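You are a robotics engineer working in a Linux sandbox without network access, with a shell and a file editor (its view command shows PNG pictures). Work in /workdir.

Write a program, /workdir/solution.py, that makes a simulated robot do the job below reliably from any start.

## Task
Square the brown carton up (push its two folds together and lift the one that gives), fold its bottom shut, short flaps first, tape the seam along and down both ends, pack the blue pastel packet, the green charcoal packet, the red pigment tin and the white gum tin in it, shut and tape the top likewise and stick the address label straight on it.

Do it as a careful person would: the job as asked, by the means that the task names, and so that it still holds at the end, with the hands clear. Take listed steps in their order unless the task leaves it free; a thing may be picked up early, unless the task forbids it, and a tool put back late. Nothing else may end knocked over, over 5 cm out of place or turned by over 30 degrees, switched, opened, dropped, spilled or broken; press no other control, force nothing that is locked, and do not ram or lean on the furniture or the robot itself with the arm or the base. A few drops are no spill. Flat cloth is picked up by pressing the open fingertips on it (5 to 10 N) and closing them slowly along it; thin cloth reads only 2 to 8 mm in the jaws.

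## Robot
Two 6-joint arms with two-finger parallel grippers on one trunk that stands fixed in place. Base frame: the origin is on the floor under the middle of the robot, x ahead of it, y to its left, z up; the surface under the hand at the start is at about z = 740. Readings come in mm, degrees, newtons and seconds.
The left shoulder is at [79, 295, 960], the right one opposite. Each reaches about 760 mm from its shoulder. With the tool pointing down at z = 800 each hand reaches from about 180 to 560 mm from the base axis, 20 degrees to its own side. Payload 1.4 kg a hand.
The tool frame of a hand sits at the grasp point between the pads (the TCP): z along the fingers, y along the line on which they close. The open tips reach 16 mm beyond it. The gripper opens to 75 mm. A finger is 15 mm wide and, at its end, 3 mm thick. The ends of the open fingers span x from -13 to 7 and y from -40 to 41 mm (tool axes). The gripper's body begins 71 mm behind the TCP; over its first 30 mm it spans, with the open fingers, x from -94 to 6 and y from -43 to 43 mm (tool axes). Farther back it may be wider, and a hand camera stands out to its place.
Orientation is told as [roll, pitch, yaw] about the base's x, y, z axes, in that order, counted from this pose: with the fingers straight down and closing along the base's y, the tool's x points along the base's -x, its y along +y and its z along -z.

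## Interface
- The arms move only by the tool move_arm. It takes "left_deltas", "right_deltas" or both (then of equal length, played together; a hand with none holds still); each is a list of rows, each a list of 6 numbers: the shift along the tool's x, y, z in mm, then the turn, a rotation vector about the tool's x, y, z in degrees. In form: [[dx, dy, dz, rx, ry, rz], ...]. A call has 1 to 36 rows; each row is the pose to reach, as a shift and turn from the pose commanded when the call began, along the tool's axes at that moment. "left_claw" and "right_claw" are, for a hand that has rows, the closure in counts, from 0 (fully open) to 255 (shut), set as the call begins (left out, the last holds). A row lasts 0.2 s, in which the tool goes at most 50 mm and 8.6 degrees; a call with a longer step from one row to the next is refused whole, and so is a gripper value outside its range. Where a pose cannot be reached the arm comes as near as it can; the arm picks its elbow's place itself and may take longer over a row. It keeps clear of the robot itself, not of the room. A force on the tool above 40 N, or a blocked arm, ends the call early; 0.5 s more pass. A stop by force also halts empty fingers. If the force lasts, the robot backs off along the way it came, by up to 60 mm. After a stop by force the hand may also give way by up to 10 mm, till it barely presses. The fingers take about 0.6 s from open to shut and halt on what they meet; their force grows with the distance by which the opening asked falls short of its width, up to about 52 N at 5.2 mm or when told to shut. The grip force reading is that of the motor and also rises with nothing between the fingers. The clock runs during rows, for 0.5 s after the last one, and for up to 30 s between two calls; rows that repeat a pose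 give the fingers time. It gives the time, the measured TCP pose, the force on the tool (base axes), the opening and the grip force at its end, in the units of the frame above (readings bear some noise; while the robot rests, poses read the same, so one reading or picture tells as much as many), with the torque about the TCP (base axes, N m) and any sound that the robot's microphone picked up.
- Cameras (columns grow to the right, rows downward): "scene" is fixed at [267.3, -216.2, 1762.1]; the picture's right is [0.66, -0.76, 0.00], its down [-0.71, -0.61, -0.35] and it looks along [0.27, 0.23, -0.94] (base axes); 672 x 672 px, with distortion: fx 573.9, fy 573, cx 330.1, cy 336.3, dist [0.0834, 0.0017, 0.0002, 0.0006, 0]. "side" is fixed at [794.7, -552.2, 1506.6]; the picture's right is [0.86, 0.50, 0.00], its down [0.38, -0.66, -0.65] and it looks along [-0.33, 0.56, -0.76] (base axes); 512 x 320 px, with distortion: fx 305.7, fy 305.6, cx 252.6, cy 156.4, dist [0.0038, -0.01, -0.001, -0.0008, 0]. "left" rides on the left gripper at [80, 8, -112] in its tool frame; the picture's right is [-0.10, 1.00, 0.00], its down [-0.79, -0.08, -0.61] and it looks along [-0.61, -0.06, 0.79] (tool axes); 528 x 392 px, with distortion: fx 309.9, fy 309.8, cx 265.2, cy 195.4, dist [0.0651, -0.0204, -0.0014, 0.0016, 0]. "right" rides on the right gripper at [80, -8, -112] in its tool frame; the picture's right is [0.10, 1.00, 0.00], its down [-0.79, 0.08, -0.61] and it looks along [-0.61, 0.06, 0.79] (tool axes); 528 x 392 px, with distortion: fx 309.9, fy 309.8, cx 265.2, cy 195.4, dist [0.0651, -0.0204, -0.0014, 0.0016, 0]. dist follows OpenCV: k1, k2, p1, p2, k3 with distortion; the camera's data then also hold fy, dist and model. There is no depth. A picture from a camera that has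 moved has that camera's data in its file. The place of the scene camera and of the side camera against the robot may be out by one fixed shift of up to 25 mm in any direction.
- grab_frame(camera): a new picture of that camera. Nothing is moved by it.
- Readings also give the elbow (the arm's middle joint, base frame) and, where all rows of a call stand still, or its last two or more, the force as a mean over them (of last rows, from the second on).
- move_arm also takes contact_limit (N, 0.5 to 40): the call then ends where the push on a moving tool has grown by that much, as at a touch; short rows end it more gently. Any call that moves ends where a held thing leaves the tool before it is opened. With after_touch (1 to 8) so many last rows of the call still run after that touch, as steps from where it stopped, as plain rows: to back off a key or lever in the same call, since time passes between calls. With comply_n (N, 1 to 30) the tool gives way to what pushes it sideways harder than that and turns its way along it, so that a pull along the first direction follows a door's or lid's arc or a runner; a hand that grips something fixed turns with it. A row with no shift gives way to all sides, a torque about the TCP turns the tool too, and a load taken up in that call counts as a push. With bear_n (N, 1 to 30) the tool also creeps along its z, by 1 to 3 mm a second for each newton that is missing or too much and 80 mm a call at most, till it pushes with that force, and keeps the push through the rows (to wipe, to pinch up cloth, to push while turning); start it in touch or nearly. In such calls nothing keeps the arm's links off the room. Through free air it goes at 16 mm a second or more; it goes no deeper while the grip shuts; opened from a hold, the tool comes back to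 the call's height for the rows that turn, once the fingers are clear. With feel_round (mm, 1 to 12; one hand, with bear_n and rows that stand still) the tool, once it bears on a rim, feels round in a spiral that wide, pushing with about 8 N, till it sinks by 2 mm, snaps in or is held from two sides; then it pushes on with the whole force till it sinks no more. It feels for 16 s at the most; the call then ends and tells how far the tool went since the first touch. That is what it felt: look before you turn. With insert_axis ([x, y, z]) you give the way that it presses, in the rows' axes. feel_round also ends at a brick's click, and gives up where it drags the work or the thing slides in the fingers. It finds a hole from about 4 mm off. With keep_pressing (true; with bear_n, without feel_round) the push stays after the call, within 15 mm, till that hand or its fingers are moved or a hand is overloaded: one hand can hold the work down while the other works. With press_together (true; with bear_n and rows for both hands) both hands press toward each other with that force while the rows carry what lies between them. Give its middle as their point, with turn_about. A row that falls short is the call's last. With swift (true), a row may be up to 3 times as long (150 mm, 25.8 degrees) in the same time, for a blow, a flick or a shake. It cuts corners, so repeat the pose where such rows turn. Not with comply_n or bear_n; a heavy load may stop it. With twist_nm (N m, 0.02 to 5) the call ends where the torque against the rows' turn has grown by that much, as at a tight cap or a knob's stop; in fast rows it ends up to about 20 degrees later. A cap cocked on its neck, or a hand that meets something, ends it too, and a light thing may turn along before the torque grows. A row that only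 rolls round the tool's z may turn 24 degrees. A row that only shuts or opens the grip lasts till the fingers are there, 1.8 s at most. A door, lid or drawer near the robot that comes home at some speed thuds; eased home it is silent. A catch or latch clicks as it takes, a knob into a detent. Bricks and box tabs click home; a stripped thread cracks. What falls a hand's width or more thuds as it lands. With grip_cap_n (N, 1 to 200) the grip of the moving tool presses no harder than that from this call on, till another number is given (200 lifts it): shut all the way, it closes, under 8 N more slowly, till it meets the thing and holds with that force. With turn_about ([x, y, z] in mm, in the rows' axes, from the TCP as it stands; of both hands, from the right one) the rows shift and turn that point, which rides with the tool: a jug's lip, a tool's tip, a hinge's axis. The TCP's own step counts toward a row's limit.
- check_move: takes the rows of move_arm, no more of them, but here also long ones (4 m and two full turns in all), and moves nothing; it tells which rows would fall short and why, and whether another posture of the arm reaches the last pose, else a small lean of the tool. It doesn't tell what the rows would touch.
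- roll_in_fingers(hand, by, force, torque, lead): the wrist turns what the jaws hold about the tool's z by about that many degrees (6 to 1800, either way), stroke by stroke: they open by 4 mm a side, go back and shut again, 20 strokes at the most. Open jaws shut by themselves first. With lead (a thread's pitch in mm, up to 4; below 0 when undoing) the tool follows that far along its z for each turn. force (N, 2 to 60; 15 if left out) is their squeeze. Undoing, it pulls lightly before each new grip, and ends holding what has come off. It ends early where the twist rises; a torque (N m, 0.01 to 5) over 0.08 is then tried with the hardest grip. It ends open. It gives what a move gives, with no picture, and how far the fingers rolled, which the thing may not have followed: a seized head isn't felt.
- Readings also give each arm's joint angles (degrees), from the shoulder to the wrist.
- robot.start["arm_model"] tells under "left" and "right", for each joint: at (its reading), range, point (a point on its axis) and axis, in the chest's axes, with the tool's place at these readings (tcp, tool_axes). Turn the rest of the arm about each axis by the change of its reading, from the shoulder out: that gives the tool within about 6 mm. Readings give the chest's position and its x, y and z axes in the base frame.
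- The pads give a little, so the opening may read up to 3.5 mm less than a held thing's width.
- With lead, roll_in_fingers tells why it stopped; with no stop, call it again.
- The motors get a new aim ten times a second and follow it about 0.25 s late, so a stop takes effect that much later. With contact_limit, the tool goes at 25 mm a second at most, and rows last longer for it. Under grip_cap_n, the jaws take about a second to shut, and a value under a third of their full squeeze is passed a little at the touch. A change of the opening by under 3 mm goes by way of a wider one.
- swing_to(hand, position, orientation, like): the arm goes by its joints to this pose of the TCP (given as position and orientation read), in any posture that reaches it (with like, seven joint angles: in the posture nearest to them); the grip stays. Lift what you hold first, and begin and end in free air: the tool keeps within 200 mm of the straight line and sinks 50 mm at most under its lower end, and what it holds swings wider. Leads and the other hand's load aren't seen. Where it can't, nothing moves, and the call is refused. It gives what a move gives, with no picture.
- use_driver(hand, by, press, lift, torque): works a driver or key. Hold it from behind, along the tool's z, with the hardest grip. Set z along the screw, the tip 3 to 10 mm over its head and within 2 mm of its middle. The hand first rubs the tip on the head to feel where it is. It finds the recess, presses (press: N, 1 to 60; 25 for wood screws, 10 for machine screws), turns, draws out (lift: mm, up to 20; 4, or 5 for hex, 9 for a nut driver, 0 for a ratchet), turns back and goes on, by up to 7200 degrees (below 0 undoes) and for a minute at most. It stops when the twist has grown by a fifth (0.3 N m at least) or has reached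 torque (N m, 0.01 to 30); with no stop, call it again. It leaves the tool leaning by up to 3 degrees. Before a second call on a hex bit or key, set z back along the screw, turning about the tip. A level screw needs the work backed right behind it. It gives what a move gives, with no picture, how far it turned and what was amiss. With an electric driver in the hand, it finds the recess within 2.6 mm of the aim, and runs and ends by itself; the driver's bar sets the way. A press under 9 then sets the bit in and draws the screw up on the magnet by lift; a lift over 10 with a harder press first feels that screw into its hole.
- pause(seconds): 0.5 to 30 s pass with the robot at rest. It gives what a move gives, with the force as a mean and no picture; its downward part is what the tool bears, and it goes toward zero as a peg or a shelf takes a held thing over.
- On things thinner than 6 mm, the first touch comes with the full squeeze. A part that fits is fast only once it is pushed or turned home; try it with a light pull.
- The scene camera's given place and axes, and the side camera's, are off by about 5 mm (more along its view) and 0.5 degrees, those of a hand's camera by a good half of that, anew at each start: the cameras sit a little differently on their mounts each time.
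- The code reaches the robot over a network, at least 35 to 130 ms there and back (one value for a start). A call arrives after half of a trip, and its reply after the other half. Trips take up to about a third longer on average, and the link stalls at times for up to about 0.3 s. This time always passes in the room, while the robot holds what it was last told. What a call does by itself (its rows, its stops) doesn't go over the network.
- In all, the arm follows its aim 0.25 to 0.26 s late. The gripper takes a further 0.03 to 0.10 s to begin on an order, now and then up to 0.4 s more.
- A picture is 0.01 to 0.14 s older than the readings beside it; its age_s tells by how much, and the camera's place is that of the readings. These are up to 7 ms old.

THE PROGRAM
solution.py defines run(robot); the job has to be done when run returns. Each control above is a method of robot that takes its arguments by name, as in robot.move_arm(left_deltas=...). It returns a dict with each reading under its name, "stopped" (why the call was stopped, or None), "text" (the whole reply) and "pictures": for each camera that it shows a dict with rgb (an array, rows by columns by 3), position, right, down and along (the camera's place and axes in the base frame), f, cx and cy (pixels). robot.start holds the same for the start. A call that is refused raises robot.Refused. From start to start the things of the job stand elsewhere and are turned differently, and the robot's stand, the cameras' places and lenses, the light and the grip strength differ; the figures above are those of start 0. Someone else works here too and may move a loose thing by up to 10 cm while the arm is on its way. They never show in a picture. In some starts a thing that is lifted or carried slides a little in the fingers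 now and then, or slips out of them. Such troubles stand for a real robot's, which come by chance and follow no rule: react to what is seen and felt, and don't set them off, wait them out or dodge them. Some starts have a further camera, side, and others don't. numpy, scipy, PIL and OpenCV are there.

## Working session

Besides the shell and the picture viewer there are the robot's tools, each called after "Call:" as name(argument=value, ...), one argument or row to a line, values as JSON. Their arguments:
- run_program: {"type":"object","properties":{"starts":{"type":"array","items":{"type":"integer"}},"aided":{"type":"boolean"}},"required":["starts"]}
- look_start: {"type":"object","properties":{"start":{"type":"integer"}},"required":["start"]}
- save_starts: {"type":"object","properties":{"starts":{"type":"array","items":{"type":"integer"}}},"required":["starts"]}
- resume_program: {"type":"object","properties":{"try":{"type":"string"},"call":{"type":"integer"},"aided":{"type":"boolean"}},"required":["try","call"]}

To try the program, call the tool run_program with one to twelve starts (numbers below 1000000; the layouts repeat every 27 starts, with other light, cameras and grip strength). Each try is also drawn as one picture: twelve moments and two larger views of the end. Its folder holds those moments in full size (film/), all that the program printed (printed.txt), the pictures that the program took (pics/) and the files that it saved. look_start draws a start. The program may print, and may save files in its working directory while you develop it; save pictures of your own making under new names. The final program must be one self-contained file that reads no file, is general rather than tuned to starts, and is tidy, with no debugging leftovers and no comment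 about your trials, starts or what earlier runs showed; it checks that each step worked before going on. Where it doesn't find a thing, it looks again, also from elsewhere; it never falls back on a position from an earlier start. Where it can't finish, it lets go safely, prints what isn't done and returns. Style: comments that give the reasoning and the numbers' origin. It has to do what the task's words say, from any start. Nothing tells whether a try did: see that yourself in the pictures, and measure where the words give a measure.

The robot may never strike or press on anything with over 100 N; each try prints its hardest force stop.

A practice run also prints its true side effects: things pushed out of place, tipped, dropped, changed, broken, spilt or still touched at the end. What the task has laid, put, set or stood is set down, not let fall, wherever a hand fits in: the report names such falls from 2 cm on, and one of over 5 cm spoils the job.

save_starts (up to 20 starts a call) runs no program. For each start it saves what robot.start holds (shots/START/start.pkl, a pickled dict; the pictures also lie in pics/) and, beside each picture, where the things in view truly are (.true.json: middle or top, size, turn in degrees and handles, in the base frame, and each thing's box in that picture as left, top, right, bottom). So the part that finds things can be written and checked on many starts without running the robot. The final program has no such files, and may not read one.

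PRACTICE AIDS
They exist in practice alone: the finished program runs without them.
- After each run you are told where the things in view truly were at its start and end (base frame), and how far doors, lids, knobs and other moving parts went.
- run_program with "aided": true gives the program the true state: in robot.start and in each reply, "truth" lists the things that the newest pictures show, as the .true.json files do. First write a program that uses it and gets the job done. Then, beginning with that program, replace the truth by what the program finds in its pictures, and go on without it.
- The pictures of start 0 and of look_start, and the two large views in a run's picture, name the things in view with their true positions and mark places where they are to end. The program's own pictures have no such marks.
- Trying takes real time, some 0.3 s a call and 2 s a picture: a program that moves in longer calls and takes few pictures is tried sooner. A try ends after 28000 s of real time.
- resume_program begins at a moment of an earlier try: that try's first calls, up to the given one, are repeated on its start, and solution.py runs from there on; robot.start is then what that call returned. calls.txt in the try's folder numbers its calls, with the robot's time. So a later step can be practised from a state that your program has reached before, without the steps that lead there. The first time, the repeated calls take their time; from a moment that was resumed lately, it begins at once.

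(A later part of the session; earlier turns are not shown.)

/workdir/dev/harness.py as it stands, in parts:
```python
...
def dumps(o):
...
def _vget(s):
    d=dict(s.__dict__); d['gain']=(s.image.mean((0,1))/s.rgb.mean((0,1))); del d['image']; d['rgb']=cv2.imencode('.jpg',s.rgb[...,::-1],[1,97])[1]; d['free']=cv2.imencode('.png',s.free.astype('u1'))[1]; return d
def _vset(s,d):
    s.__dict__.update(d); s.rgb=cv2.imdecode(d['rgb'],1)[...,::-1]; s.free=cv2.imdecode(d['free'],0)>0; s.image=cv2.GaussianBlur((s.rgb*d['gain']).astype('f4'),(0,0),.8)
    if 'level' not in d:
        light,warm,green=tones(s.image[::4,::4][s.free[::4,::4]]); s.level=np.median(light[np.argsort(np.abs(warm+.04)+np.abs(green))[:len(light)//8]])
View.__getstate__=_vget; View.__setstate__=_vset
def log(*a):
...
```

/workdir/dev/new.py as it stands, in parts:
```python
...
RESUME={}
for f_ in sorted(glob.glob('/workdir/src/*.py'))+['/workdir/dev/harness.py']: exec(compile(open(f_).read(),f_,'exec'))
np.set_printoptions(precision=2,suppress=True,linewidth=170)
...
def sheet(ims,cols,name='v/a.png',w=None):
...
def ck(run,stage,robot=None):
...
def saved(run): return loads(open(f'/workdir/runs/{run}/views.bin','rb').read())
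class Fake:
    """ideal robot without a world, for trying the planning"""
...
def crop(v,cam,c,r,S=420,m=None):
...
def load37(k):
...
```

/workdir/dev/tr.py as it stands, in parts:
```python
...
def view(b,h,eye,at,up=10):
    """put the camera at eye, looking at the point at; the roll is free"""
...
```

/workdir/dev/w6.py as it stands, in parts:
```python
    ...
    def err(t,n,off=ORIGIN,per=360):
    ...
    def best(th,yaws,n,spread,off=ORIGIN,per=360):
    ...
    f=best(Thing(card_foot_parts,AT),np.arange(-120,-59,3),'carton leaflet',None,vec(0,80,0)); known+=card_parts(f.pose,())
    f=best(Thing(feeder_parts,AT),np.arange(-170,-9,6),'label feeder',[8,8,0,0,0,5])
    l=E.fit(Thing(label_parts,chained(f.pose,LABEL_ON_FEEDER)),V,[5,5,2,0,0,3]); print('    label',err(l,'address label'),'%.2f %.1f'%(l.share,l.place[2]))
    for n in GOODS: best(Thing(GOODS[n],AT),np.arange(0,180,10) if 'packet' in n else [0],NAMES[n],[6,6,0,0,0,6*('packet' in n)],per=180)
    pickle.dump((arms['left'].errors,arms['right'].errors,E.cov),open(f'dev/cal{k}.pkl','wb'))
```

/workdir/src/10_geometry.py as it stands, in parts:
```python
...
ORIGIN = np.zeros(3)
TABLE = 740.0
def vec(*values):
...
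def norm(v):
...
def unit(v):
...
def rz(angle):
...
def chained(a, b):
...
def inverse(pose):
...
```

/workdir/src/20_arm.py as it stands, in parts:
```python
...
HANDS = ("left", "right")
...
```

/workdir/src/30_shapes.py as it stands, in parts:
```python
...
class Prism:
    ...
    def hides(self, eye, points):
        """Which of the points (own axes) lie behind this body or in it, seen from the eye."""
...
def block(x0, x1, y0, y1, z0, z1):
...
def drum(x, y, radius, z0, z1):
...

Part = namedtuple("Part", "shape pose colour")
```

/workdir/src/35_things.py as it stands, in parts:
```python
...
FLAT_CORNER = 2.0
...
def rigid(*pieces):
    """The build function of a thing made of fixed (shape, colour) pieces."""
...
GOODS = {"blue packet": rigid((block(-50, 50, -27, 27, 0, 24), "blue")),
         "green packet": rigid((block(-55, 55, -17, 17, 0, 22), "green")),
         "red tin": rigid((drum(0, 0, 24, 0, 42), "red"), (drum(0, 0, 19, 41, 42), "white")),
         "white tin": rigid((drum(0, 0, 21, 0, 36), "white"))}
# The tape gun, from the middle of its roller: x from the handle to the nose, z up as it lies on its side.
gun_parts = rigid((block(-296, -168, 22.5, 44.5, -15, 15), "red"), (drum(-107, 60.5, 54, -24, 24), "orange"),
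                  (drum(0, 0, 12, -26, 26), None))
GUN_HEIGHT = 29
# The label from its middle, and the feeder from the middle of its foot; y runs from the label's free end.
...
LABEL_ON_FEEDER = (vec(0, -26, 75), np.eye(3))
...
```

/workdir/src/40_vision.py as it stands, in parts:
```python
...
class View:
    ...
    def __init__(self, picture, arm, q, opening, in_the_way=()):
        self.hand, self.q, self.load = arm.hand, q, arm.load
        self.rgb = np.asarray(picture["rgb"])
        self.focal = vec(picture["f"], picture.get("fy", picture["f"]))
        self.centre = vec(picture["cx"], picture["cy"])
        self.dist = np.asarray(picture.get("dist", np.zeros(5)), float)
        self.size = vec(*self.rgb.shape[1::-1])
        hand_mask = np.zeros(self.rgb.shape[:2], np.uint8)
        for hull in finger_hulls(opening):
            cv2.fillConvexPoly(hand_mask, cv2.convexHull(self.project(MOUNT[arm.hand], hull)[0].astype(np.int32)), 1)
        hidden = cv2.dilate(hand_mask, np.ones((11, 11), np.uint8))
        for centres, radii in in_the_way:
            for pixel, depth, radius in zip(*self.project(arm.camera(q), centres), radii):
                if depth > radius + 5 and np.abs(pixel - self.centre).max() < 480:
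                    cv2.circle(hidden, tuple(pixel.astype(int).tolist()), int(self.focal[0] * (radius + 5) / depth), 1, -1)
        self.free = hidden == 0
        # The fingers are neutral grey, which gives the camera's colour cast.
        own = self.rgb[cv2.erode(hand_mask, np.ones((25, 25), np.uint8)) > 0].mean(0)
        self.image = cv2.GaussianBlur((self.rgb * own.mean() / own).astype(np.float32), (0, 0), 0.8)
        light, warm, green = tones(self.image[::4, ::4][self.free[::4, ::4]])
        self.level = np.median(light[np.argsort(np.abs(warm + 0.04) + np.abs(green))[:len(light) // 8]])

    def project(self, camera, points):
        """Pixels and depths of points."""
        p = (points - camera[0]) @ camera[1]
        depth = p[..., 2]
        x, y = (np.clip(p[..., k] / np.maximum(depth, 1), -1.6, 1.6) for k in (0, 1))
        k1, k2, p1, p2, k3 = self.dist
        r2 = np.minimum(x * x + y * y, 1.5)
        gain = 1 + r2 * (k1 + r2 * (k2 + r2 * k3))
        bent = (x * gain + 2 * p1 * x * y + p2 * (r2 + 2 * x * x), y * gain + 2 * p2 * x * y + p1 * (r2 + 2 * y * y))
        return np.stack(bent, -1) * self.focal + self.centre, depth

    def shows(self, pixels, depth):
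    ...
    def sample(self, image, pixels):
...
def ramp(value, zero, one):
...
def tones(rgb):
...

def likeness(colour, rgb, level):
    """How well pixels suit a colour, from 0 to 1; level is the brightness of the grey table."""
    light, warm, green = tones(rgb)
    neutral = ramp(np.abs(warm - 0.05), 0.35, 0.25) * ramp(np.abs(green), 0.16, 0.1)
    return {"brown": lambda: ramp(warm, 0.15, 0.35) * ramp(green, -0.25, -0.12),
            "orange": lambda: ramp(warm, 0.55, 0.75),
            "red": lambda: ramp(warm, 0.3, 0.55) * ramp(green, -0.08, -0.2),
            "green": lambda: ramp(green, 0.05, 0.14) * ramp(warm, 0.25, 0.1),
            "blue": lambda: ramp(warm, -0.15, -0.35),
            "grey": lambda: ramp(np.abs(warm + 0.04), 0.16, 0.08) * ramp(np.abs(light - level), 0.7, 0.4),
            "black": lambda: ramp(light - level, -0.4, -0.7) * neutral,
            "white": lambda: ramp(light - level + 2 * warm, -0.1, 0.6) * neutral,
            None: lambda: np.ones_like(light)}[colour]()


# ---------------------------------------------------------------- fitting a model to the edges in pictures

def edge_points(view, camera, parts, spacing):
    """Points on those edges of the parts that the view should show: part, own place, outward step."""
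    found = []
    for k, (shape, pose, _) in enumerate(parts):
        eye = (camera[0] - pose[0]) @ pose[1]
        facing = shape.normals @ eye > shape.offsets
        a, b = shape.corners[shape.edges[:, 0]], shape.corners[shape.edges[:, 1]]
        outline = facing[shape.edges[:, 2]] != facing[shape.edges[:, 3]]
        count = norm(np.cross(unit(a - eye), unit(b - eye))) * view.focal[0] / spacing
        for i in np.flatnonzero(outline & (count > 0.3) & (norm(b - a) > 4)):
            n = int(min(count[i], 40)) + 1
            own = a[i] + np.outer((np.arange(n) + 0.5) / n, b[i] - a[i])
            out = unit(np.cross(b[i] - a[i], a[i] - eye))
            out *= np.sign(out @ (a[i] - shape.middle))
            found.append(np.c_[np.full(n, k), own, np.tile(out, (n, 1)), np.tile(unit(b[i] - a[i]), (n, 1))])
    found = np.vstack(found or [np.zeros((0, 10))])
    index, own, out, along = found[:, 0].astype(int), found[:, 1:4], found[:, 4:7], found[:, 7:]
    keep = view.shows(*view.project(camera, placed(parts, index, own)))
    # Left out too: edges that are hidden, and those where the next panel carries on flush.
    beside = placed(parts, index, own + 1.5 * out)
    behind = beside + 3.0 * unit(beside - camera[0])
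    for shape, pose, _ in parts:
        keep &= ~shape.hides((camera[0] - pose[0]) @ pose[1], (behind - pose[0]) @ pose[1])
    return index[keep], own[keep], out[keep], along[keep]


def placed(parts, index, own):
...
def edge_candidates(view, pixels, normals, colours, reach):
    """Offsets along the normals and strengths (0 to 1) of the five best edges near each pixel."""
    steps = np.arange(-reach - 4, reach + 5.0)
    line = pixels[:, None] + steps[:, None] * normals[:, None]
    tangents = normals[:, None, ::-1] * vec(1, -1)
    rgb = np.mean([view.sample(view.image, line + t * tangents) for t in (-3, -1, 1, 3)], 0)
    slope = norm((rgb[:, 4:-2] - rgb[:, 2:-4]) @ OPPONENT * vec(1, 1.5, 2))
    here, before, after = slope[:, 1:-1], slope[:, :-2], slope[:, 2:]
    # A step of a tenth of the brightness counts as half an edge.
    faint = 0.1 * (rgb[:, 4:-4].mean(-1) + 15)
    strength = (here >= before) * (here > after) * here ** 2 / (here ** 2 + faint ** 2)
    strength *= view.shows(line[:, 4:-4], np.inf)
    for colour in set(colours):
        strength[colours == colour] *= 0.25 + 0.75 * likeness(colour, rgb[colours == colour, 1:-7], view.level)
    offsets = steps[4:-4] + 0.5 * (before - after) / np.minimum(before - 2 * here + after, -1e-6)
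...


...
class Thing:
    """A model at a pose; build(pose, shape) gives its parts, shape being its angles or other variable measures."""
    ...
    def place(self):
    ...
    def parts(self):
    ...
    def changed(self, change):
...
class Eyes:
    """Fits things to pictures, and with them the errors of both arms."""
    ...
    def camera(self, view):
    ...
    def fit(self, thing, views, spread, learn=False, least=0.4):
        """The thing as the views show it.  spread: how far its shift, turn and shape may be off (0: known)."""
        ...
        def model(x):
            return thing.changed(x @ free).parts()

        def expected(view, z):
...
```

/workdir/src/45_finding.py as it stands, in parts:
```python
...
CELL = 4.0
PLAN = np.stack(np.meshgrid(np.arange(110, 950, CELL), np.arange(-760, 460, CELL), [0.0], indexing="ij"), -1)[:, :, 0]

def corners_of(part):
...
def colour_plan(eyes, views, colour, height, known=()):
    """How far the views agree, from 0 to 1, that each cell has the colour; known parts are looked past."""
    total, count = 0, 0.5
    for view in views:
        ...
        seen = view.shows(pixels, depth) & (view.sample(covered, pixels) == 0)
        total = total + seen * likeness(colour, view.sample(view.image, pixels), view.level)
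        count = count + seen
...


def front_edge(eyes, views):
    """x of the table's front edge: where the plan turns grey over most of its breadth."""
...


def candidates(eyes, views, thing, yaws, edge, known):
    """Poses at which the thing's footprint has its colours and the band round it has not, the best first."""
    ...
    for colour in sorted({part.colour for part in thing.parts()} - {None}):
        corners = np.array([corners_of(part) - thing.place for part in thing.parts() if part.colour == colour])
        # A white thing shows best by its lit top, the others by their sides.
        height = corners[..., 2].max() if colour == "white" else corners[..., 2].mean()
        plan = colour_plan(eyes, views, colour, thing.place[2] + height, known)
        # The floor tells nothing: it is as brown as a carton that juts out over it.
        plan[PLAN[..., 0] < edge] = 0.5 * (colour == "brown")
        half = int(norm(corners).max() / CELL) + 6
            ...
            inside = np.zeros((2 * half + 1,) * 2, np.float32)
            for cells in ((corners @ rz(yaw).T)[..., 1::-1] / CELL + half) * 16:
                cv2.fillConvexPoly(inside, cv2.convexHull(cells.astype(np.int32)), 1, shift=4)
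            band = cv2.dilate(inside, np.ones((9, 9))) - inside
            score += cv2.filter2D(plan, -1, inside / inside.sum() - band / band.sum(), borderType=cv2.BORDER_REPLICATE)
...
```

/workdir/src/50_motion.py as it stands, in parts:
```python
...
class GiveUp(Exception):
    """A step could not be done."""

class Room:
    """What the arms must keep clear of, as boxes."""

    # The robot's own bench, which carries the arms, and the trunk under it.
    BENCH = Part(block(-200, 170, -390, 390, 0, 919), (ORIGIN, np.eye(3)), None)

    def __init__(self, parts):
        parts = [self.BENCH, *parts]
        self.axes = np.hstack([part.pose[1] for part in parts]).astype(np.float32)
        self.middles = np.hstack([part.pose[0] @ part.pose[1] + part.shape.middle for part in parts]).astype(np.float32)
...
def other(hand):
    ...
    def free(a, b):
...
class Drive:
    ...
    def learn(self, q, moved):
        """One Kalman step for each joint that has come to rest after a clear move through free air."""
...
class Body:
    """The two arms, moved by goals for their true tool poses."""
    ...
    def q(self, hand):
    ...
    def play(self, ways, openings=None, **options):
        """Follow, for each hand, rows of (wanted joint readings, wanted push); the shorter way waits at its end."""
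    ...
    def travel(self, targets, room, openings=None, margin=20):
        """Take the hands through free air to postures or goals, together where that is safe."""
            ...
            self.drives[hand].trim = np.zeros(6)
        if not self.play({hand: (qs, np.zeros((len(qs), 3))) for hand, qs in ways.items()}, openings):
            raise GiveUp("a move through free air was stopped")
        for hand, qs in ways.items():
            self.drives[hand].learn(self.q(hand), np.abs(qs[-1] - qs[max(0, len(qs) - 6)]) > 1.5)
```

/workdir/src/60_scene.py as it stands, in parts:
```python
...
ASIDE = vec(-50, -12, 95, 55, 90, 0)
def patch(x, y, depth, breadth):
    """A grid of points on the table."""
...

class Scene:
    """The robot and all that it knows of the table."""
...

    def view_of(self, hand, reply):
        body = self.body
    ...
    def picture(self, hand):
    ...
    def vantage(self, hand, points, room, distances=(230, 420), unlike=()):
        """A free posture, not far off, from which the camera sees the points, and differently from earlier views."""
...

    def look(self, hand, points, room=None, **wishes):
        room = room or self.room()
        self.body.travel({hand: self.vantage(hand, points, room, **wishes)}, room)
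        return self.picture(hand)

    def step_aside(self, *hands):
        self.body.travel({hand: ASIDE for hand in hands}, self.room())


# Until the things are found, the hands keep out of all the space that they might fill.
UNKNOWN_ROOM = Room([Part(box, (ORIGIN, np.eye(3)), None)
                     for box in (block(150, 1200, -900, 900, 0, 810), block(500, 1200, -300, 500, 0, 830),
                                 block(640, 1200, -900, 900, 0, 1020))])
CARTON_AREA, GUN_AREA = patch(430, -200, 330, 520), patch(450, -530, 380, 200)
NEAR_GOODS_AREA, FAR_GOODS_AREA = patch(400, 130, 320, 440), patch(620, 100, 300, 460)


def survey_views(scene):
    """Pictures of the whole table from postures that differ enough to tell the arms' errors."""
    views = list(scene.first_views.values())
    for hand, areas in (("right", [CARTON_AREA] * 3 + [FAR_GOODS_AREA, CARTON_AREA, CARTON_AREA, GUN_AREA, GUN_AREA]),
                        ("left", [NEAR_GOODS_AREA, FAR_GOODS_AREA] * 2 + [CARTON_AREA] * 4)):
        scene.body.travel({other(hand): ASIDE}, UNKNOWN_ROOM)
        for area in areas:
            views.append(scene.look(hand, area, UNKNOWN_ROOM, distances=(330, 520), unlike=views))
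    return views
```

View /workdir/v/a.png

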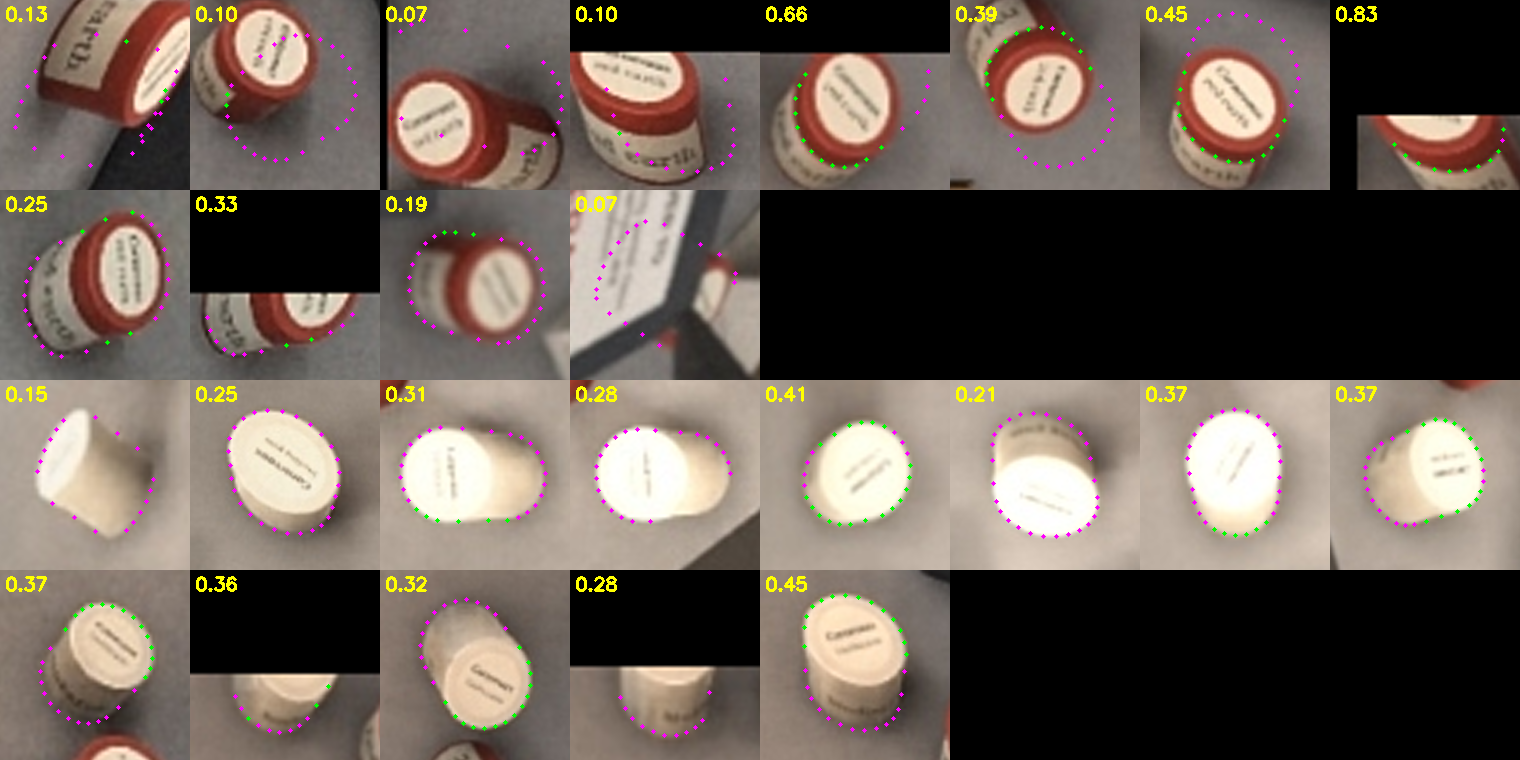

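```bash
cd /workdir && python - <<'E'
s=open('/workdir/src/40_vision.py').read()
a=s.index("        light, warm, green = tones(self.image[::4"); b=s.index("    def project(")
s=s[:a]+'''        self.image = np.dstack([self.image, table_brightness(self.image, self.free)])

'''+s[b:]
a=s.index('def likeness'); b=s.index('# ---------------------------------------------------------------- fitting')
s=s[:a]+'''def table_brightness(image, free):
    """How bright the grey table is, or would be, at each pixel; sunlight falls on parts of it."""
    light, warm, green = tones(image[::4, ::4])
    greyness = free[::4, ::4] / (0.005 + (warm + 0.04) ** 2 + green ** 2) + 1e-3
    level = np.median(light[greyness >= np.percentile(greyness, 92)])
    for _ in range(4):
        weight = greyness / (1 + ((light - level) / 0.2) ** 2) ** 2
        level = cv2.GaussianBlur(weight * light, (0, 0), 11) / cv2.GaussianBlur(weight, (0, 0), 11)
    return cv2.resize(level, image.shape[1::-1]).astype(np.float32)


def likeness(colour, pixels):
    """How well pixels (red, green, blue, the table's brightness) suit a colour, from 0 to 1."""
    light, warm, green = tones(pixels[..., :3])
    light = light - pixels[..., 3]
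    neutral = ramp(np.abs(warm - 0.05), 0.4, 0.3) * ramp(np.abs(green), 0.16, 0.1)
    return {"brown": ramp(warm, 0.15, 0.35) * ramp(green, -0.25, -0.12),
            "orange": ramp(warm, 0.55, 0.75),
            "red": ramp(warm, 0.3, 0.55) * ramp(green, -0.08, -0.2),
            "green": ramp(green, 0.05, 0.14) * ramp(warm, 0.25, 0.1),
            "blue": ramp(warm, -0.15, -0.35),
            "grey": ramp(np.abs(warm + 0.02), 0.2, 0.1) * ramp(np.abs(light), 0.5, 0.2),
            "black": ramp(light, -0.3, -0.6) * neutral,
            "white": ramp(light, 0.03, 0.3) * neutral}[colour]


'''+s[b:]
s=s.replace("""    rgb = np.mean([view.sample(view.image, line + t * tangents) for t in (-3, -1, 1, 3)], 0)
""","""    samples = np.mean([view.sample(view.image, line + t * tangents) for t in (-3, -1, 1, 3)], 0)
    rgb = samples[..., :3]
""")
s=s.replace("likeness(colour, rgb[colours == colour, 1:-7], view.level)","likeness(colour, samples[colours == colour, 1:-7])")
s=s.replace("""    # Left out too: edges that are hidden, and those where the next panel carries on flush.
    beside = placed(parts, index, own + 1.5 * out)
    behind = beside + 3.0 * unit(beside - camera[0])
    for shape, pose, _ in parts:
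        keep &= ~shape.hides((camera[0] - pose[0]) @ pose[1], (behind - pose[0]) @ pose[1])
""","""    # Left out too: edges that are hidden, and those where a part of the same colour carries on flush.
    beside = placed(parts, index, own + 1.5 * out)
    colours = np.array([part.colour for part in parts])[index, None]
    for shape, pose, colour in parts:
        behind = beside + np.where(colours == colour, 3, -3) * unit(beside - camera[0])
        keep &= ~shape.hides((camera[0] - pose[0]) @ pose[1], (behind - pose[0]) @ pose[1])
""")
s=s.replace("""            return thing.changed(x @ free).parts()
""","""            return [part for part in thing.changed(x @ free).parts() if part.colour]
""")
s=s.replace("""    # A step of a tenth of the brightness counts as half an edge.
    faint = 0.1 * (rgb[:, 4:-4].mean(-1) + 15)""","""    # A step of a tenth of the brightness counts as half an edge; of white things, which glare, half as much.
    faint = np.where(colours == "white", 0.05, 0.1)[:, None] * (rgb[:, 4:-4].mean(-1) + 15)""")
open('/workdir/src/40_vision.py','w').write(s)
s=open('/workdir/src/45_finding.py').read()
s=s.replace("view.sample(view.image, pixels), view.level)","view.sample(view.image, pixels))")
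open('/workdir/src/45_finding.py','w').write(s)
s=open('/workdir/src/30_shapes.py').read()
s=s.replace('Part = namedtuple(','# A part without a colour is only kept clear of, not looked for.\nPart = namedtuple(')
open('/workdir/src/30_shapes.py','w').write(s)
s=open('/workdir/src/35_things.py').read()
s=s.replace('''"red tin": rigid((drum(0, 0, 24, 0, 42), "red"), (drum(0, 0, 19, 41, 42), "white")),''','''"red tin": rigid((drum(0, 0, 24, 0, 42), None), (drum(0, 0, 24, 35, 42), "red"),
                          (drum(0, 0, 19, 41.8, 42.2), "white")),''')
s=s.replace('''rigid((drum(0, 0, 21, 0, 36), "white"))''','''rigid((drum(0, 0, 21, 0, 36), None), (drum(0, 0, 21, 35.6, 36), "white"))''')
s=s.replace('(drum(0, 0, 12, -26, 26), None)','(drum(0, 0, 12, -26, 26), "orange")')
open('/workdir/src/35_things.py','w').write(s)
s=open('/workdir/src/45_finding.py').read()
open('/workdir/src/45_finding.py','w').write(s)
s=open('/workdir/dev/harness.py').read()
a=s.index("    if 'level' not in d"); b=s.index("View.__getstate__")
s=s[:a]+"    s.image=np.dstack([s.image,table_brightness(s.image,s.free)])\n"+s[b:]
s=s.replace("s.image.mean((0,1))/","s.image[...,:3].mean((0,1))/")
open('/workdir/dev/harness.py','w').write(s)
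s=open('/workdir/dev/w6.py').read()
a=s.index("    f=best(Thing(feeder_parts"); b=s.index("    for n in GOODS")
s=s[:a]+"""    l=best(Thing(label_parts,(815*Z,np.eye(3))),np.arange(-175,0,6),'address label',[6,6,2,0,0,5])
    f=E.fit(Thing(feeder_parts,chained((l.place*[1,1,0]+815*Z,l.axes),inverse(LABEL_ON_FEEDER))),V,[3,3,0,0,0,2]); print('    feeder',err(f,'label feeder'),'%.2f %.1f'%(f.share,l.place[2])); known+=f.parts()
"""+s[b:]
open('/workdir/dev/w6.py','w').write(s)
E
(python dev/w6.py 1 5 8 > /tmp/a.txt 2>&1 &  python dev/w6.py 12 18 19 23 > /tmp/b.txt 2>&1; wait); cat /tmp/a.txt /tmp/b.txt | sed "s/'//g" | grep -v packet
```

```text
1 316.0 300.0 0.51 0.80 -11 1 -0.4°
    red tape gun 1 -7 -1.7° [1.06/0.73, 0.96/0.73, 0.94/0.52]
    carton leaflet -14 -11 0.0° [0.29/0.00, 0.25/0.00, 0.24/0.00]
    address label 1 2 -0.3° [0.76/0.96, 0.39/0.44, 0.39/0.52]
    feeder 1 1 -0.2° 0.68 816.4
    red pigment tin 1 -0 84.0° [0.88/0.66, 0.62/0.00, 0.39/0.00]
    white gum tin -2 1 -19.0° [0.70/0.89, 0.36/0.00, 0.23/0.00]
5 352.0 368.0 0.56 0.80 9 1 -0.5°
    red tape gun 1 -7 -1.4° [1.03/0.72, 0.95/0.72, 0.84/0.52]
    carton leaflet ? [0.20/0.00, 0.19/0.00, 0.18/0.00]
    address label 1 1 -0.2° [0.60/0.93, 0.35/0.51, 0.27/0.61]
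    feeder 0 0 -0.4° 0.82 815.7
    red pigment tin -0 -1 -84.0° [0.93/0.62, 0.71/0.34, 0.28/0.00]
    white gum tin -2 1 20.0° [0.65/0.93, 0.27/0.00, 0.26/0.00]
8 316.0 304.0 0.53 0.76 -7 -3 -0.1°
    red tape gun -1 -7 -1.7° [1.02/0.72, 0.95/0.72, 0.87/0.55]
    carton leaflet ? [0.22/0.00, 0.20/0.00, 0.18/0.00]
    address label -2 -2 -0.8° [0.63/0.93, 0.35/0.60, 0.26/0.58]
    feeder -1 -2 -0.9° 0.76 815.2
    red pigment tin -3 -2 86.0° [0.71/0.52, 0.55/0.26, 0.17/0.00]
    white gum tin 0 -1 42.0° [0.61/0.94, 0.16/0.00, 0.08/0.00]
12 260.0 252.0 0.51 0.80 -11 0 -0.3°
    red tape gun 2 -1 -1.0° [0.96/0.69, 0.88/0.69, 0.82/0.48]
    carton leaflet -11 -8 -1.0° [0.26/0.00, 0.23/0.00, 0.21/0.00]
    address label 3 -3 -0.8° [0.68/0.99, 0.42/0.60, 0.29/0.38]
    feeder 2 -3 -0.6° 0.79 816.0
    red pigment tin 4 -2 65.0° [0.83/0.70, 0.71/0.32, 0.31/0.00]
    white gum tin 2 -0 -1.0° [0.74/0.96, 0.28/0.00, 0.18/0.00]
18 304.0 304.0 0.62 0.80 -4 3 0.6°
    red tape gun 5 -2 -0.0° [0.87/0.72, 0.77/0.53, 0.75/0.67]
    carton leaflet ? [0.25/0.00, 0.23/0.00, 0.22/0.00]
    address label -2 0 0.1° [0.63/0.92, 0.36/0.48, 0.26/0.61]
    feeder -2 1 0.2° 0.78 815.6
    red pigment tin -1 -0 29.0° [0.82/0.64, 0.65/0.00, 0.18/0.00]
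    white gum tin -2 -4 22.0° [0.72/0.92, 0.17/0.00, 0.16/0.00]
19 324.0 308.0 0.59 0.77 -3 0 -0.0°
    red tape gun 3 -1 -0.6° [0.90/0.72, 0.84/0.52, 0.80/0.73]
    carton leaflet ? [0.23/0.00, 0.21/0.00, 0.20/0.00]
    address label -1 1 0.1° [0.55/0.89, 0.32/0.60, 0.24/0.58]
    feeder -1 1 0.2° 0.79 814.9
    red pigment tin 2 0 32.0° [0.90/0.70, 0.60/0.00, 0.29/0.00]
    white gum tin -0 -0 -88.0° [0.68/0.89, 0.30/0.00, 0.16/0.00]
23 256.0 264.0 0.65 0.79 2 0 -0.3°
    red tape gun 5 -2 0.0° [0.90/0.70, 0.82/0.51, 0.81/0.53]
    carton leaflet ? [0.20/0.00, 0.19/0.00, 0.17/0.00]
    address label 0 -0 -0.0° [0.72/0.95, 0.41/0.63, 0.32/0.40]
    feeder -0 0 -0.1° 0.77 816.1
    red pigment tin 2 -0 -69.0° [0.78/0.64, 0.71/0.32, 0.27/0.00]
    white gum tin 1 0 89.0° [0.76/0.94, 0.24/0.00, 0.16/0.00]
```

```bash
cd /workdir && cat > dev/w7.py <<'E'
exec(open('/workdir/dev/new.py').read())
ims=[]
for k,dx in ((1,-11),(18,-4),(23,2)):
    V,T,E=load37(k); c=np.array(T['red tape gun']['centre'])+dx*X
    f=E.fit(Thing(gun_parts,(c+rz(10)@[141.5,-50.5,0],rz(10))),V,[5,5,0,0,0,2])
    M=sorted([(i,m) for i,m in f.matches.items() if m],key=lambda e:-len(e[1].points[1]))[:3]
    ims+=[crop(V[i],m.camera,c,175,500,m) for i,m in M]
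sheet(ims,3)
E
python dev/w7.py
```

```text
(no output)
```

View /workdir/v/a.png

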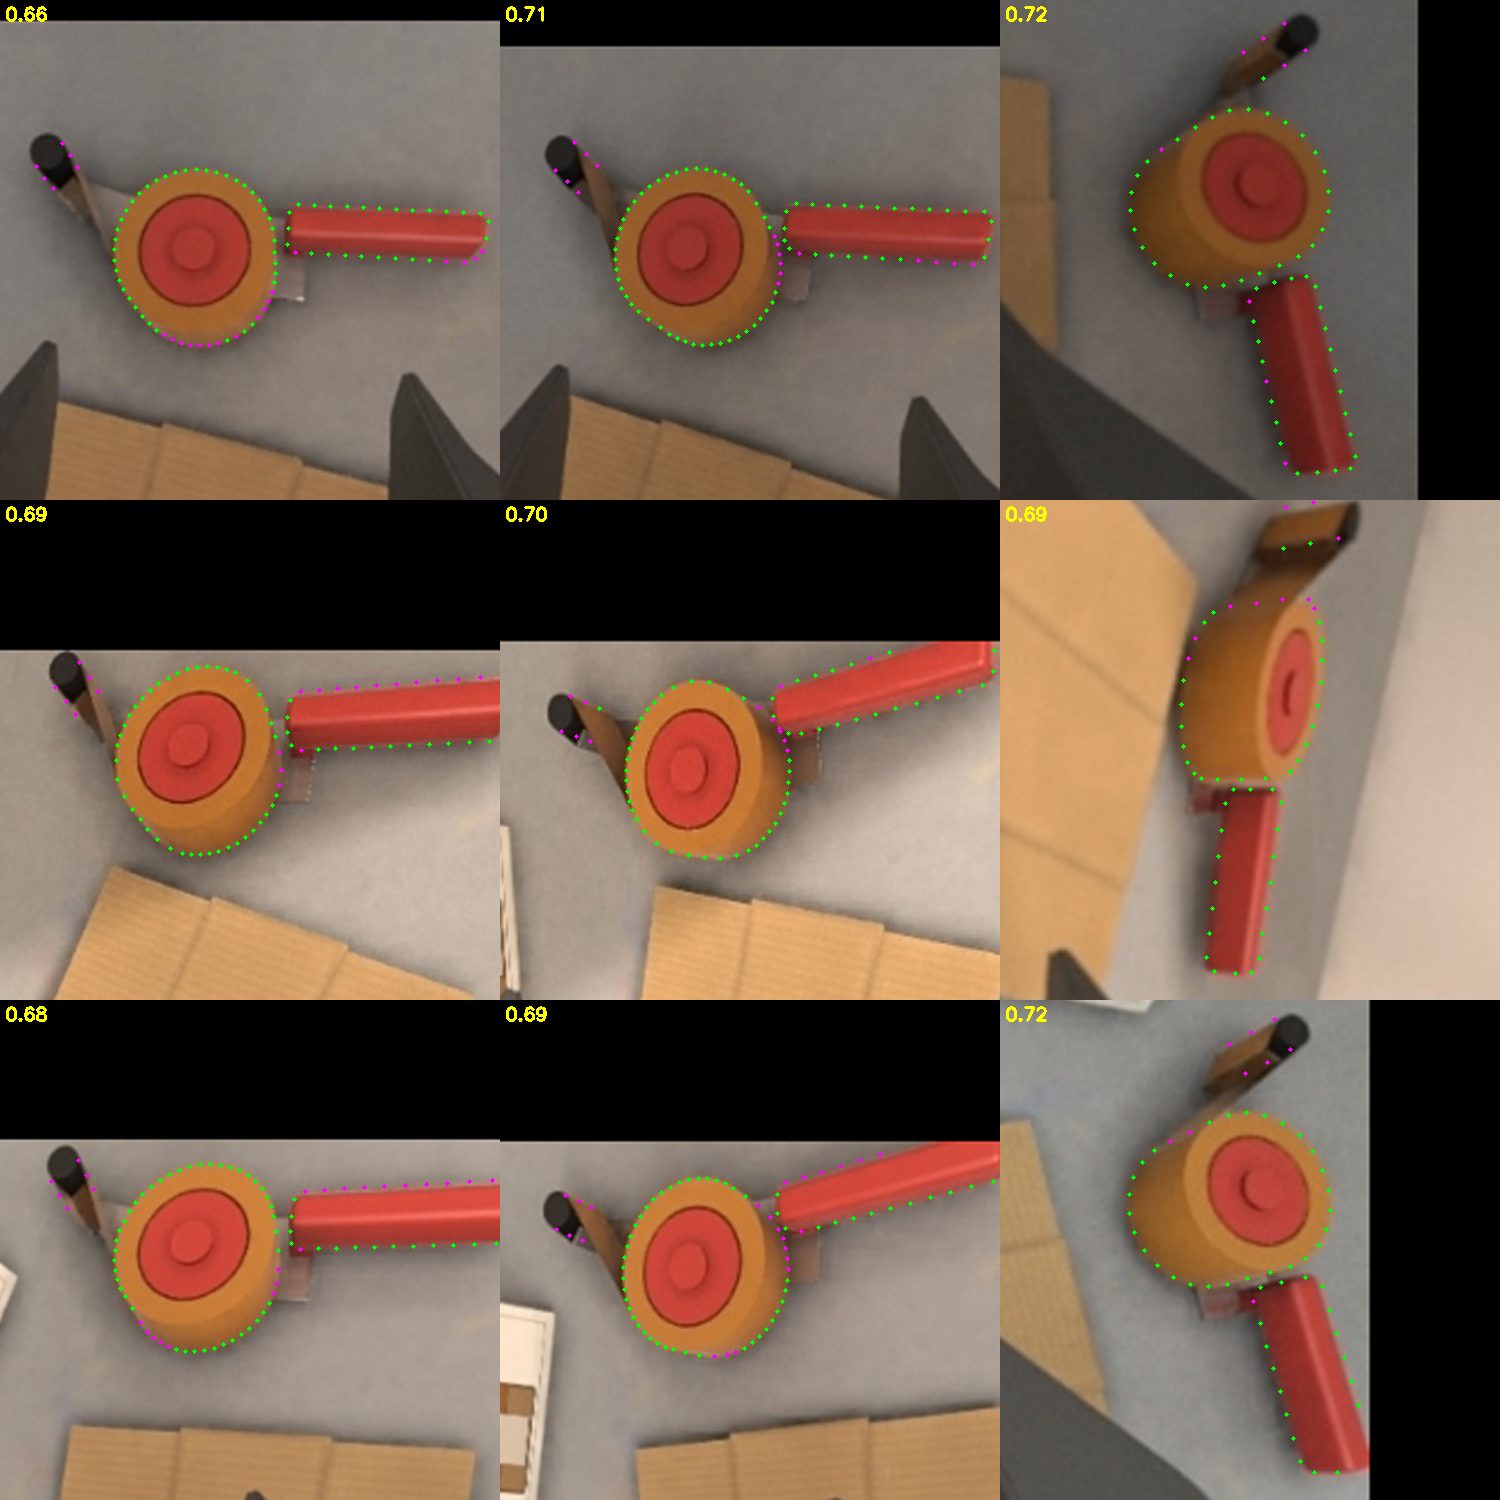

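```bash
cd /workdir
python - <<'E'
s=open('/workdir/src/35_things.py').read()
a=s.index("gun_parts = rigid("); b=s.index("GUN_HEIGHT")
s=s[:a]+'''gun_parts = rigid((block(-295, -168, 23, 44, -14.5, 14.5), "red"), (drum(-107, 60.5, 54, -24, 24), "orange"),
                  (drum(-107, 60.5, 37, 24, 24.4), "red"), (drum(-107, 60.5, 37, -24.4, -24), "red"),
                  (drum(0, 0, 11, 25, 25.4), "black"), (drum(0, 0, 11, -25.4, -25), "black"),
                  (block(-60, 12, -12, 30, -26, 26), None), (block(-185, -160, 40, 80, -29, -20), None))
'''+s[b:]
open('/workdir/src/35_things.py','w').write(s)
s=open('/workdir/src/45_finding.py').read()
s=s.replace("np.arange(-760, 460, CELL)","np.arange(-760, 600, CELL)")
a=s.index("def front_edge"); b=s.index("def candidates")
s=s[:a]+'''def table_edges(eyes, views):
    """x of the table's front edge and y of its left one: where the plan turns grey along most of a line."""
    grey = colour_plan(eyes, views, "grey", TABLE)
    xs, ys = PLAN[:, 0, 0], PLAN[0, :, 1]
    step = np.r_[-np.linspace(0.2, 1, 8), np.linspace(1, 0.2, 8)]
    front = xs[np.correlate(grey[xs < 500][:, np.abs(ys + 100) < 500].mean(1), step).argmax() + 8] - CELL / 2
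    near = (xs > front + 20) & (xs < 540)
    return front, ys[ys > 350][np.correlate(grey[near][:, ys > 350].mean(0), step).argmin() + 8] - CELL / 2


'''+s[b:]
s=s.replace("corners = np.array([corners_of(part) - thing.place for part in thing.parts() if part.colour == colour])","pieces = [corners_of(part) - thing.place for part in thing.parts() if part.colour == colour]\n        corners = np.vstack(pieces)")
s=s.replace("""            for cells in ((corners @ rz(yaw).T)[..., 1::-1] / CELL + half) * 16:
                cv2.fillConvexPoly(inside, cv2.convexHull(cells.astype(np.int32)), 1, shift=4)
""","""            for piece in pieces:
                cells = (piece @ rz(yaw).T)[:, 1::-1] / CELL + half
                cv2.fillConvexPoly(inside, cv2.convexHull((16 * cells).astype(np.int32)), 1, shift=4)
""")
s=s.replace("corners[..., 2]","corners[:, 2]")
s=s.replace("""        plan[PLAN[..., 0] < edge] = 0.5""","""        plan[(PLAN[..., 0] < edges[0]) | (PLAN[..., 1] > edges[1])] = 0.5""").replace("yaws, edge, known","yaws, edges, known")
open('/workdir/src/45_finding.py','w').write(s)

s=open('/workdir/src/50_motion.py').read()
s=s.replace('''    # The robot's own bench, which carries the arms, and the trunk under it.
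    BENCH = Part(block(-200, 170, -390, 390, 0, 919), (ORIGIN, np.eye(3)), None)

    def __init__(self, parts):
        parts = [self.BENCH, *parts]
''','''    # The robot's own bench, which carries the arms, and the space between them that it guards.
    ROBOT = [fixed(block(-200, 170, -390, 390, 0, 919)), fixed(block(-200, 110, -120, 120, 0, 1050))]

    def __init__(self, parts):
        parts = [*self.ROBOT, *parts]
''')
s=s.replace('''class Room:''','''def fixed(shape):
    return Part(shape, (ORIGIN, np.eye(3)), None)


class Room:''')
s=s.replace('''        if not self.play({hand: (qs, np.zeros((len(qs), 3))) for hand, qs in ways.items()}, openings):
            raise GiveUp("a move through free air was stopped")
        for hand, qs in ways.items():
            self.drives[hand].learn(self.q(hand), np.abs(qs[-1] - qs[max(0, len(qs) - 6)]) > 1.5)
''','''        if self.play({hand: (qs, np.zeros((len(qs), 3))) for hand, qs in ways.items()}, openings):
            for hand, qs in ways.items():
                self.drives[hand].learn(self.q(hand), np.abs(qs[-1] - qs[max(0, len(qs) - 6)]) > 1.5)
        elif self.reply["stopped"] or margin > 25:
            raise GiveUp("a move through free air was stopped")
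        else:
            self.travel(targets, room, openings, margin + 20)
''')
open('/workdir/src/50_motion.py','w').write(s)

s=open('/workdir/src/60_scene.py').read()
a=s.index("class Scene:"); b=s.index("    def view_of")
s=s[:a]+'''# Until the things are found, the hands keep out of all the space that they might fill.
UNKNOWN_ROOM = Room([fixed(block(150, 1200, -900, 900, 0, 810)), fixed(block(500, 1200, -300, 500, 0, 830)),
                     fixed(block(640, 1200, -900, 900, 0, 1020))])
CARTON_AREA, GUN_AREA = patch(430, -200, 330, 520), patch(450, -530, 380, 200)
NEAR_GOODS_AREA, FAR_GOODS_AREA = patch(400, 170, 320, 520), patch(620, 100, 300, 460)


def resting(build, height=0, shape=()):
    return Thing(build, ((TABLE + height) * Z, np.eye(3)), shape)


# What is searched for: a sample of the thing, and the headings that it may have.
SOUGHT = {"carton": (resting(lying_carton_parts, 0, [FLAT_CORNER] + [0] * 8), np.arange(-150, -29, 4)),
          "gun": (resting(gun_parts, GUN_HEIGHT), np.arange(-60, 90, 5)),
          "label": (resting(label_parts, 75), np.arange(-175, 0, 6)),
          **{name: (resting(build), np.arange(0, 180, 10) if "packet" in name else [0]) for name, build in GOODS.items()}}


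def sliding(thing, shift, turn):
    """The spread of a thing that can only slide and turn on the table."""
    return np.r_[shift, shift, 0, 0, 0, turn, np.zeros(len(thing.shape))]


class Scene:
    """The robot and all that it knows of the table."""

    def __init__(self, robot):
        self.body = Body(robot)
        self.eyes = Eyes(self.body.arms)
        self.things = {}
        self.edges = None           # x of the table's front edge, y of its left edge
        self.rng = np.random.default_rng(0)
        self.first_views = {hand: self.view_of(hand, robot.start) for hand in HANDS}

    def parts(self, *without):
        return [part for name, thing in self.things.items() if name not in without for part in thing.parts()]

    def room(self, *without):
        return Room(self.parts(*without))

'''+s[b:]
a=s.index("    def look(")
s=s[:a]+'''    def look(self, hand, points, room=None, **wishes):
        room = room or self.room()
        for tries_left in (2, 1, 0):
            try:
                self.body.travel({hand: self.vantage(hand, points, room, **wishes)}, room)
                return self.picture(hand)
            except GiveUp:
                if not tries_left:
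                    raise

    def step_aside(self, *hands):
        self.body.travel({hand: ASIDE for hand in hands}, self.room())

    def search(self, name, views, learn=False, spread=(7, 5)):
        """Search the whole table for a thing, and note where it is.  False if the views do not show it."""
        sample, yaws = SOUGHT[name]
        spread = sliding(sample, spread[0], spread[1] * (len(yaws) > 1))
        for guess, score in candidates(self.eyes, views, sample, yaws, self.edges, self.parts(name)):
            found = self.eyes.fit(guess, views, spread, learn) if score > 0.3 else guess
            if found.share > 0.48:
                self.things[name] = found
                return True
        return False

    def hunt(self, name, views, areas, room=None, **wishes):
        """Search the views for a thing, then further ones of the (hand, area)s till it shows."""
        for hand, area in [*areas, (None, None)]:
            if self.search(name, views, **wishes):
                return
            if hand:
                self.body.travel({other(hand): ASIDE}, room or self.room())
                views.append(self.look(hand, area, room, distances=(280, 480), unlike=views))
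        raise GiveUp(f"the {name} was not found")

    def confirm(self, name, hand):
        """Take a thing's place anew from where the hand is.  False if it had to be found elsewhere."""
        old, views = self.things[name], [self.picture(hand)]
        found = self.eyes.fit(old, views, sliding(old, 5, 4 * (len(SOUGHT[name][1]) > 1)))
        if found.share > 0.5 and norm(found.place - old.place) < 14:
            self.things[name] = found
            return True
        around = patch(*corners_of(old.parts()[0]).mean(0)[:2], 240, 240)
        self.hunt(name, views, [(hand, around)] * 2 + [("left", NEAR_GOODS_AREA), ("left", FAR_GOODS_AREA),
                                                       ("right", CARTON_AREA), ("right", GUN_AREA)])
        return False


def survey(scene):
    """Find everything, from postures that differ enough to tell the arms' errors as well."""
    views = list(scene.first_views.values())
    for hand, areas in (("right", [CARTON_AREA] * 3 + [FAR_GOODS_AREA, CARTON_AREA, CARTON_AREA, GUN_AREA, GUN_AREA]),
                        ("left", [NEAR_GOODS_AREA, FAR_GOODS_AREA] * 2 + [CARTON_AREA] * 4)):
        scene.body.travel({other(hand): ASIDE}, UNKNOWN_ROOM)
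        for area in areas:
            views.append(scene.look(hand, area, UNKNOWN_ROOM, distances=(330, 520), unlike=views))
    interpret(scene, views)


def interpret(scene, views):
    eyes, things = scene.eyes, scene.things
    # The flat carton is large enough to be found while the cameras' poses are still some degrees off.
    scene.edges = table_edges(eyes, views)[0] + 15, 600
    scene.hunt("carton", views, [("left", CARTON_AREA), ("right", CARTON_AREA)], UNKNOWN_ROOM, learn=True, spread=(20, 5))
    scene.edges = table_edges(eyes, views)
    scene.hunt("gun", views, [("right", GUN_AREA)] * 2, UNKNOWN_ROOM, learn=True)
    foot, _ = next(candidates(eyes, views, resting(card_foot_parts), np.arange(-120, -59, 3), scene.edges, scene.parts()))
    things["card"] = Thing(card_parts, foot.pose)
    elsewhere = [("left", FAR_GOODS_AREA), ("left", NEAR_GOODS_AREA), ("right", FAR_GOODS_AREA), ("right", CARTON_AREA)]
    scene.hunt("label", views, elsewhere, UNKNOWN_ROOM, learn=True)
    things["feeder"] = Thing(feeder_parts, chained(things["label"].pose, inverse(LABEL_ON_FEEDER)))
    for name in GOODS:
        scene.hunt(name, views, elsewhere, UNKNOWN_ROOM)
    things["carton"] = eyes.fit(things["carton"], views, sliding(things["carton"], 5, 2))
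'''
open('/workdir/src/60_scene.py','w').write(s)
E
cat > dev/w8.py <<'E'
exec(open('/workdir/dev/new.py').read())
ims=[]
def plan_picture(s,V,z=742):
    S=[]
    for v in V:
        px,d=v.project(s.eyes.camera(v),PLAN+z*Z); im=v.sample(v.image,px)[...,:3]; im[~v.shows(px,d)]=np.nan; S.append(im)
    im=np.nan_to_num(np.nanmedian(S,0))[::-1,::-1,::-1].clip(0,255).astype('u1'); im=cv2.resize(im,None,fx=1.5,fy=1.5)
    def px(p): return np.stack([(PLAN[0,-1,1]-p[...,1])/CELL*1.5,(PLAN[-1,0,0]-p[...,0])/CELL*1.5],-1).astype(np.int32)
    for p in s.parts(): cv2.polylines(im,[cv2.convexHull(px(corners_of(p)))],True,(0,255,0))
    cv2.polylines(im,[px(vec((900,s.edges[1]),s.edges,(s.edges[0],-700)))],False,(0,0,255)); return im
for k in sys.argv[2:]:
    V,T=saved(f'037_start{k}'); s=ck(f'037_start{k}','views',Fake()); t=time.time(); interpret(s,V); print(k,s.edges,round(time.time()-t,1),{n:round(float(t.share),2) for n,t in s.things.items()})
    ims.append(plan_picture(s,V)); s.body.robot=None; open(f'dev/sc{k}.bin','wb').write(dumps(s))
sheet(ims,len(ims),sys.argv[1])
E
(python dev/w8.py v/b.png 1 5 8 > /tmp/a.txt 2>&1 &  python dev/w8.py v/c.png 12 18 23 > /tmp/b.txt 2>&1; wait); cat /tmp/a.txt /tmp/b.txt | grep -v -i warn | grep -v nanmed| sed "s/'//g; s/np.float64//g"; python mont.py 1 1530 v/b.png v/c.png
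```

```text
1 ((300.0), (502.0)) 13.3 {carton: 0.8, gun: 0.8, card: 0.0, label: 0.95, feeder: 0.0, blue packet: 0.81, green packet: 0.66, red tin: 0.66, white tin: 0.88}
5 ((368.0), (550.0)) 14.1 {carton: 0.81, gun: 0.8, card: 0.0, label: 0.92, feeder: 0.0, blue packet: 0.72, green packet: 0.76, red tin: 0.62, white tin: 0.92}
8 ((304.0), (442.0)) 11.4 {carton: 0.76, gun: 0.77, card: 0.0, label: 0.93, feeder: 0.0, blue packet: 0.82, green packet: 0.79, red tin: 0.52, white tin: 0.94}
12 ((252.0), (450.0)) 13.0 {carton: 0.8, gun: 0.75, card: 0.0, label: 0.99, feeder: 0.0, blue packet: 0.84, green packet: 0.74, red tin: 0.69, white tin: 0.96}
18 ((304.0), (402.0)) 12.4 {carton: 0.79, gun: 0.79, card: 0.0, label: 0.93, feeder: 0.0, blue packet: 0.82, green packet: 0.72, red tin: 0.63, white tin: 0.92}
23 ((264.0), (398.0)) 11.5 {carton: 0.79, gun: 0.79, card: 0.0, label: 0.95, feeder: 0.0, blue packet: 0.71, green packet: 0.83, red tin: 0.64, white tin: 0.94}
```

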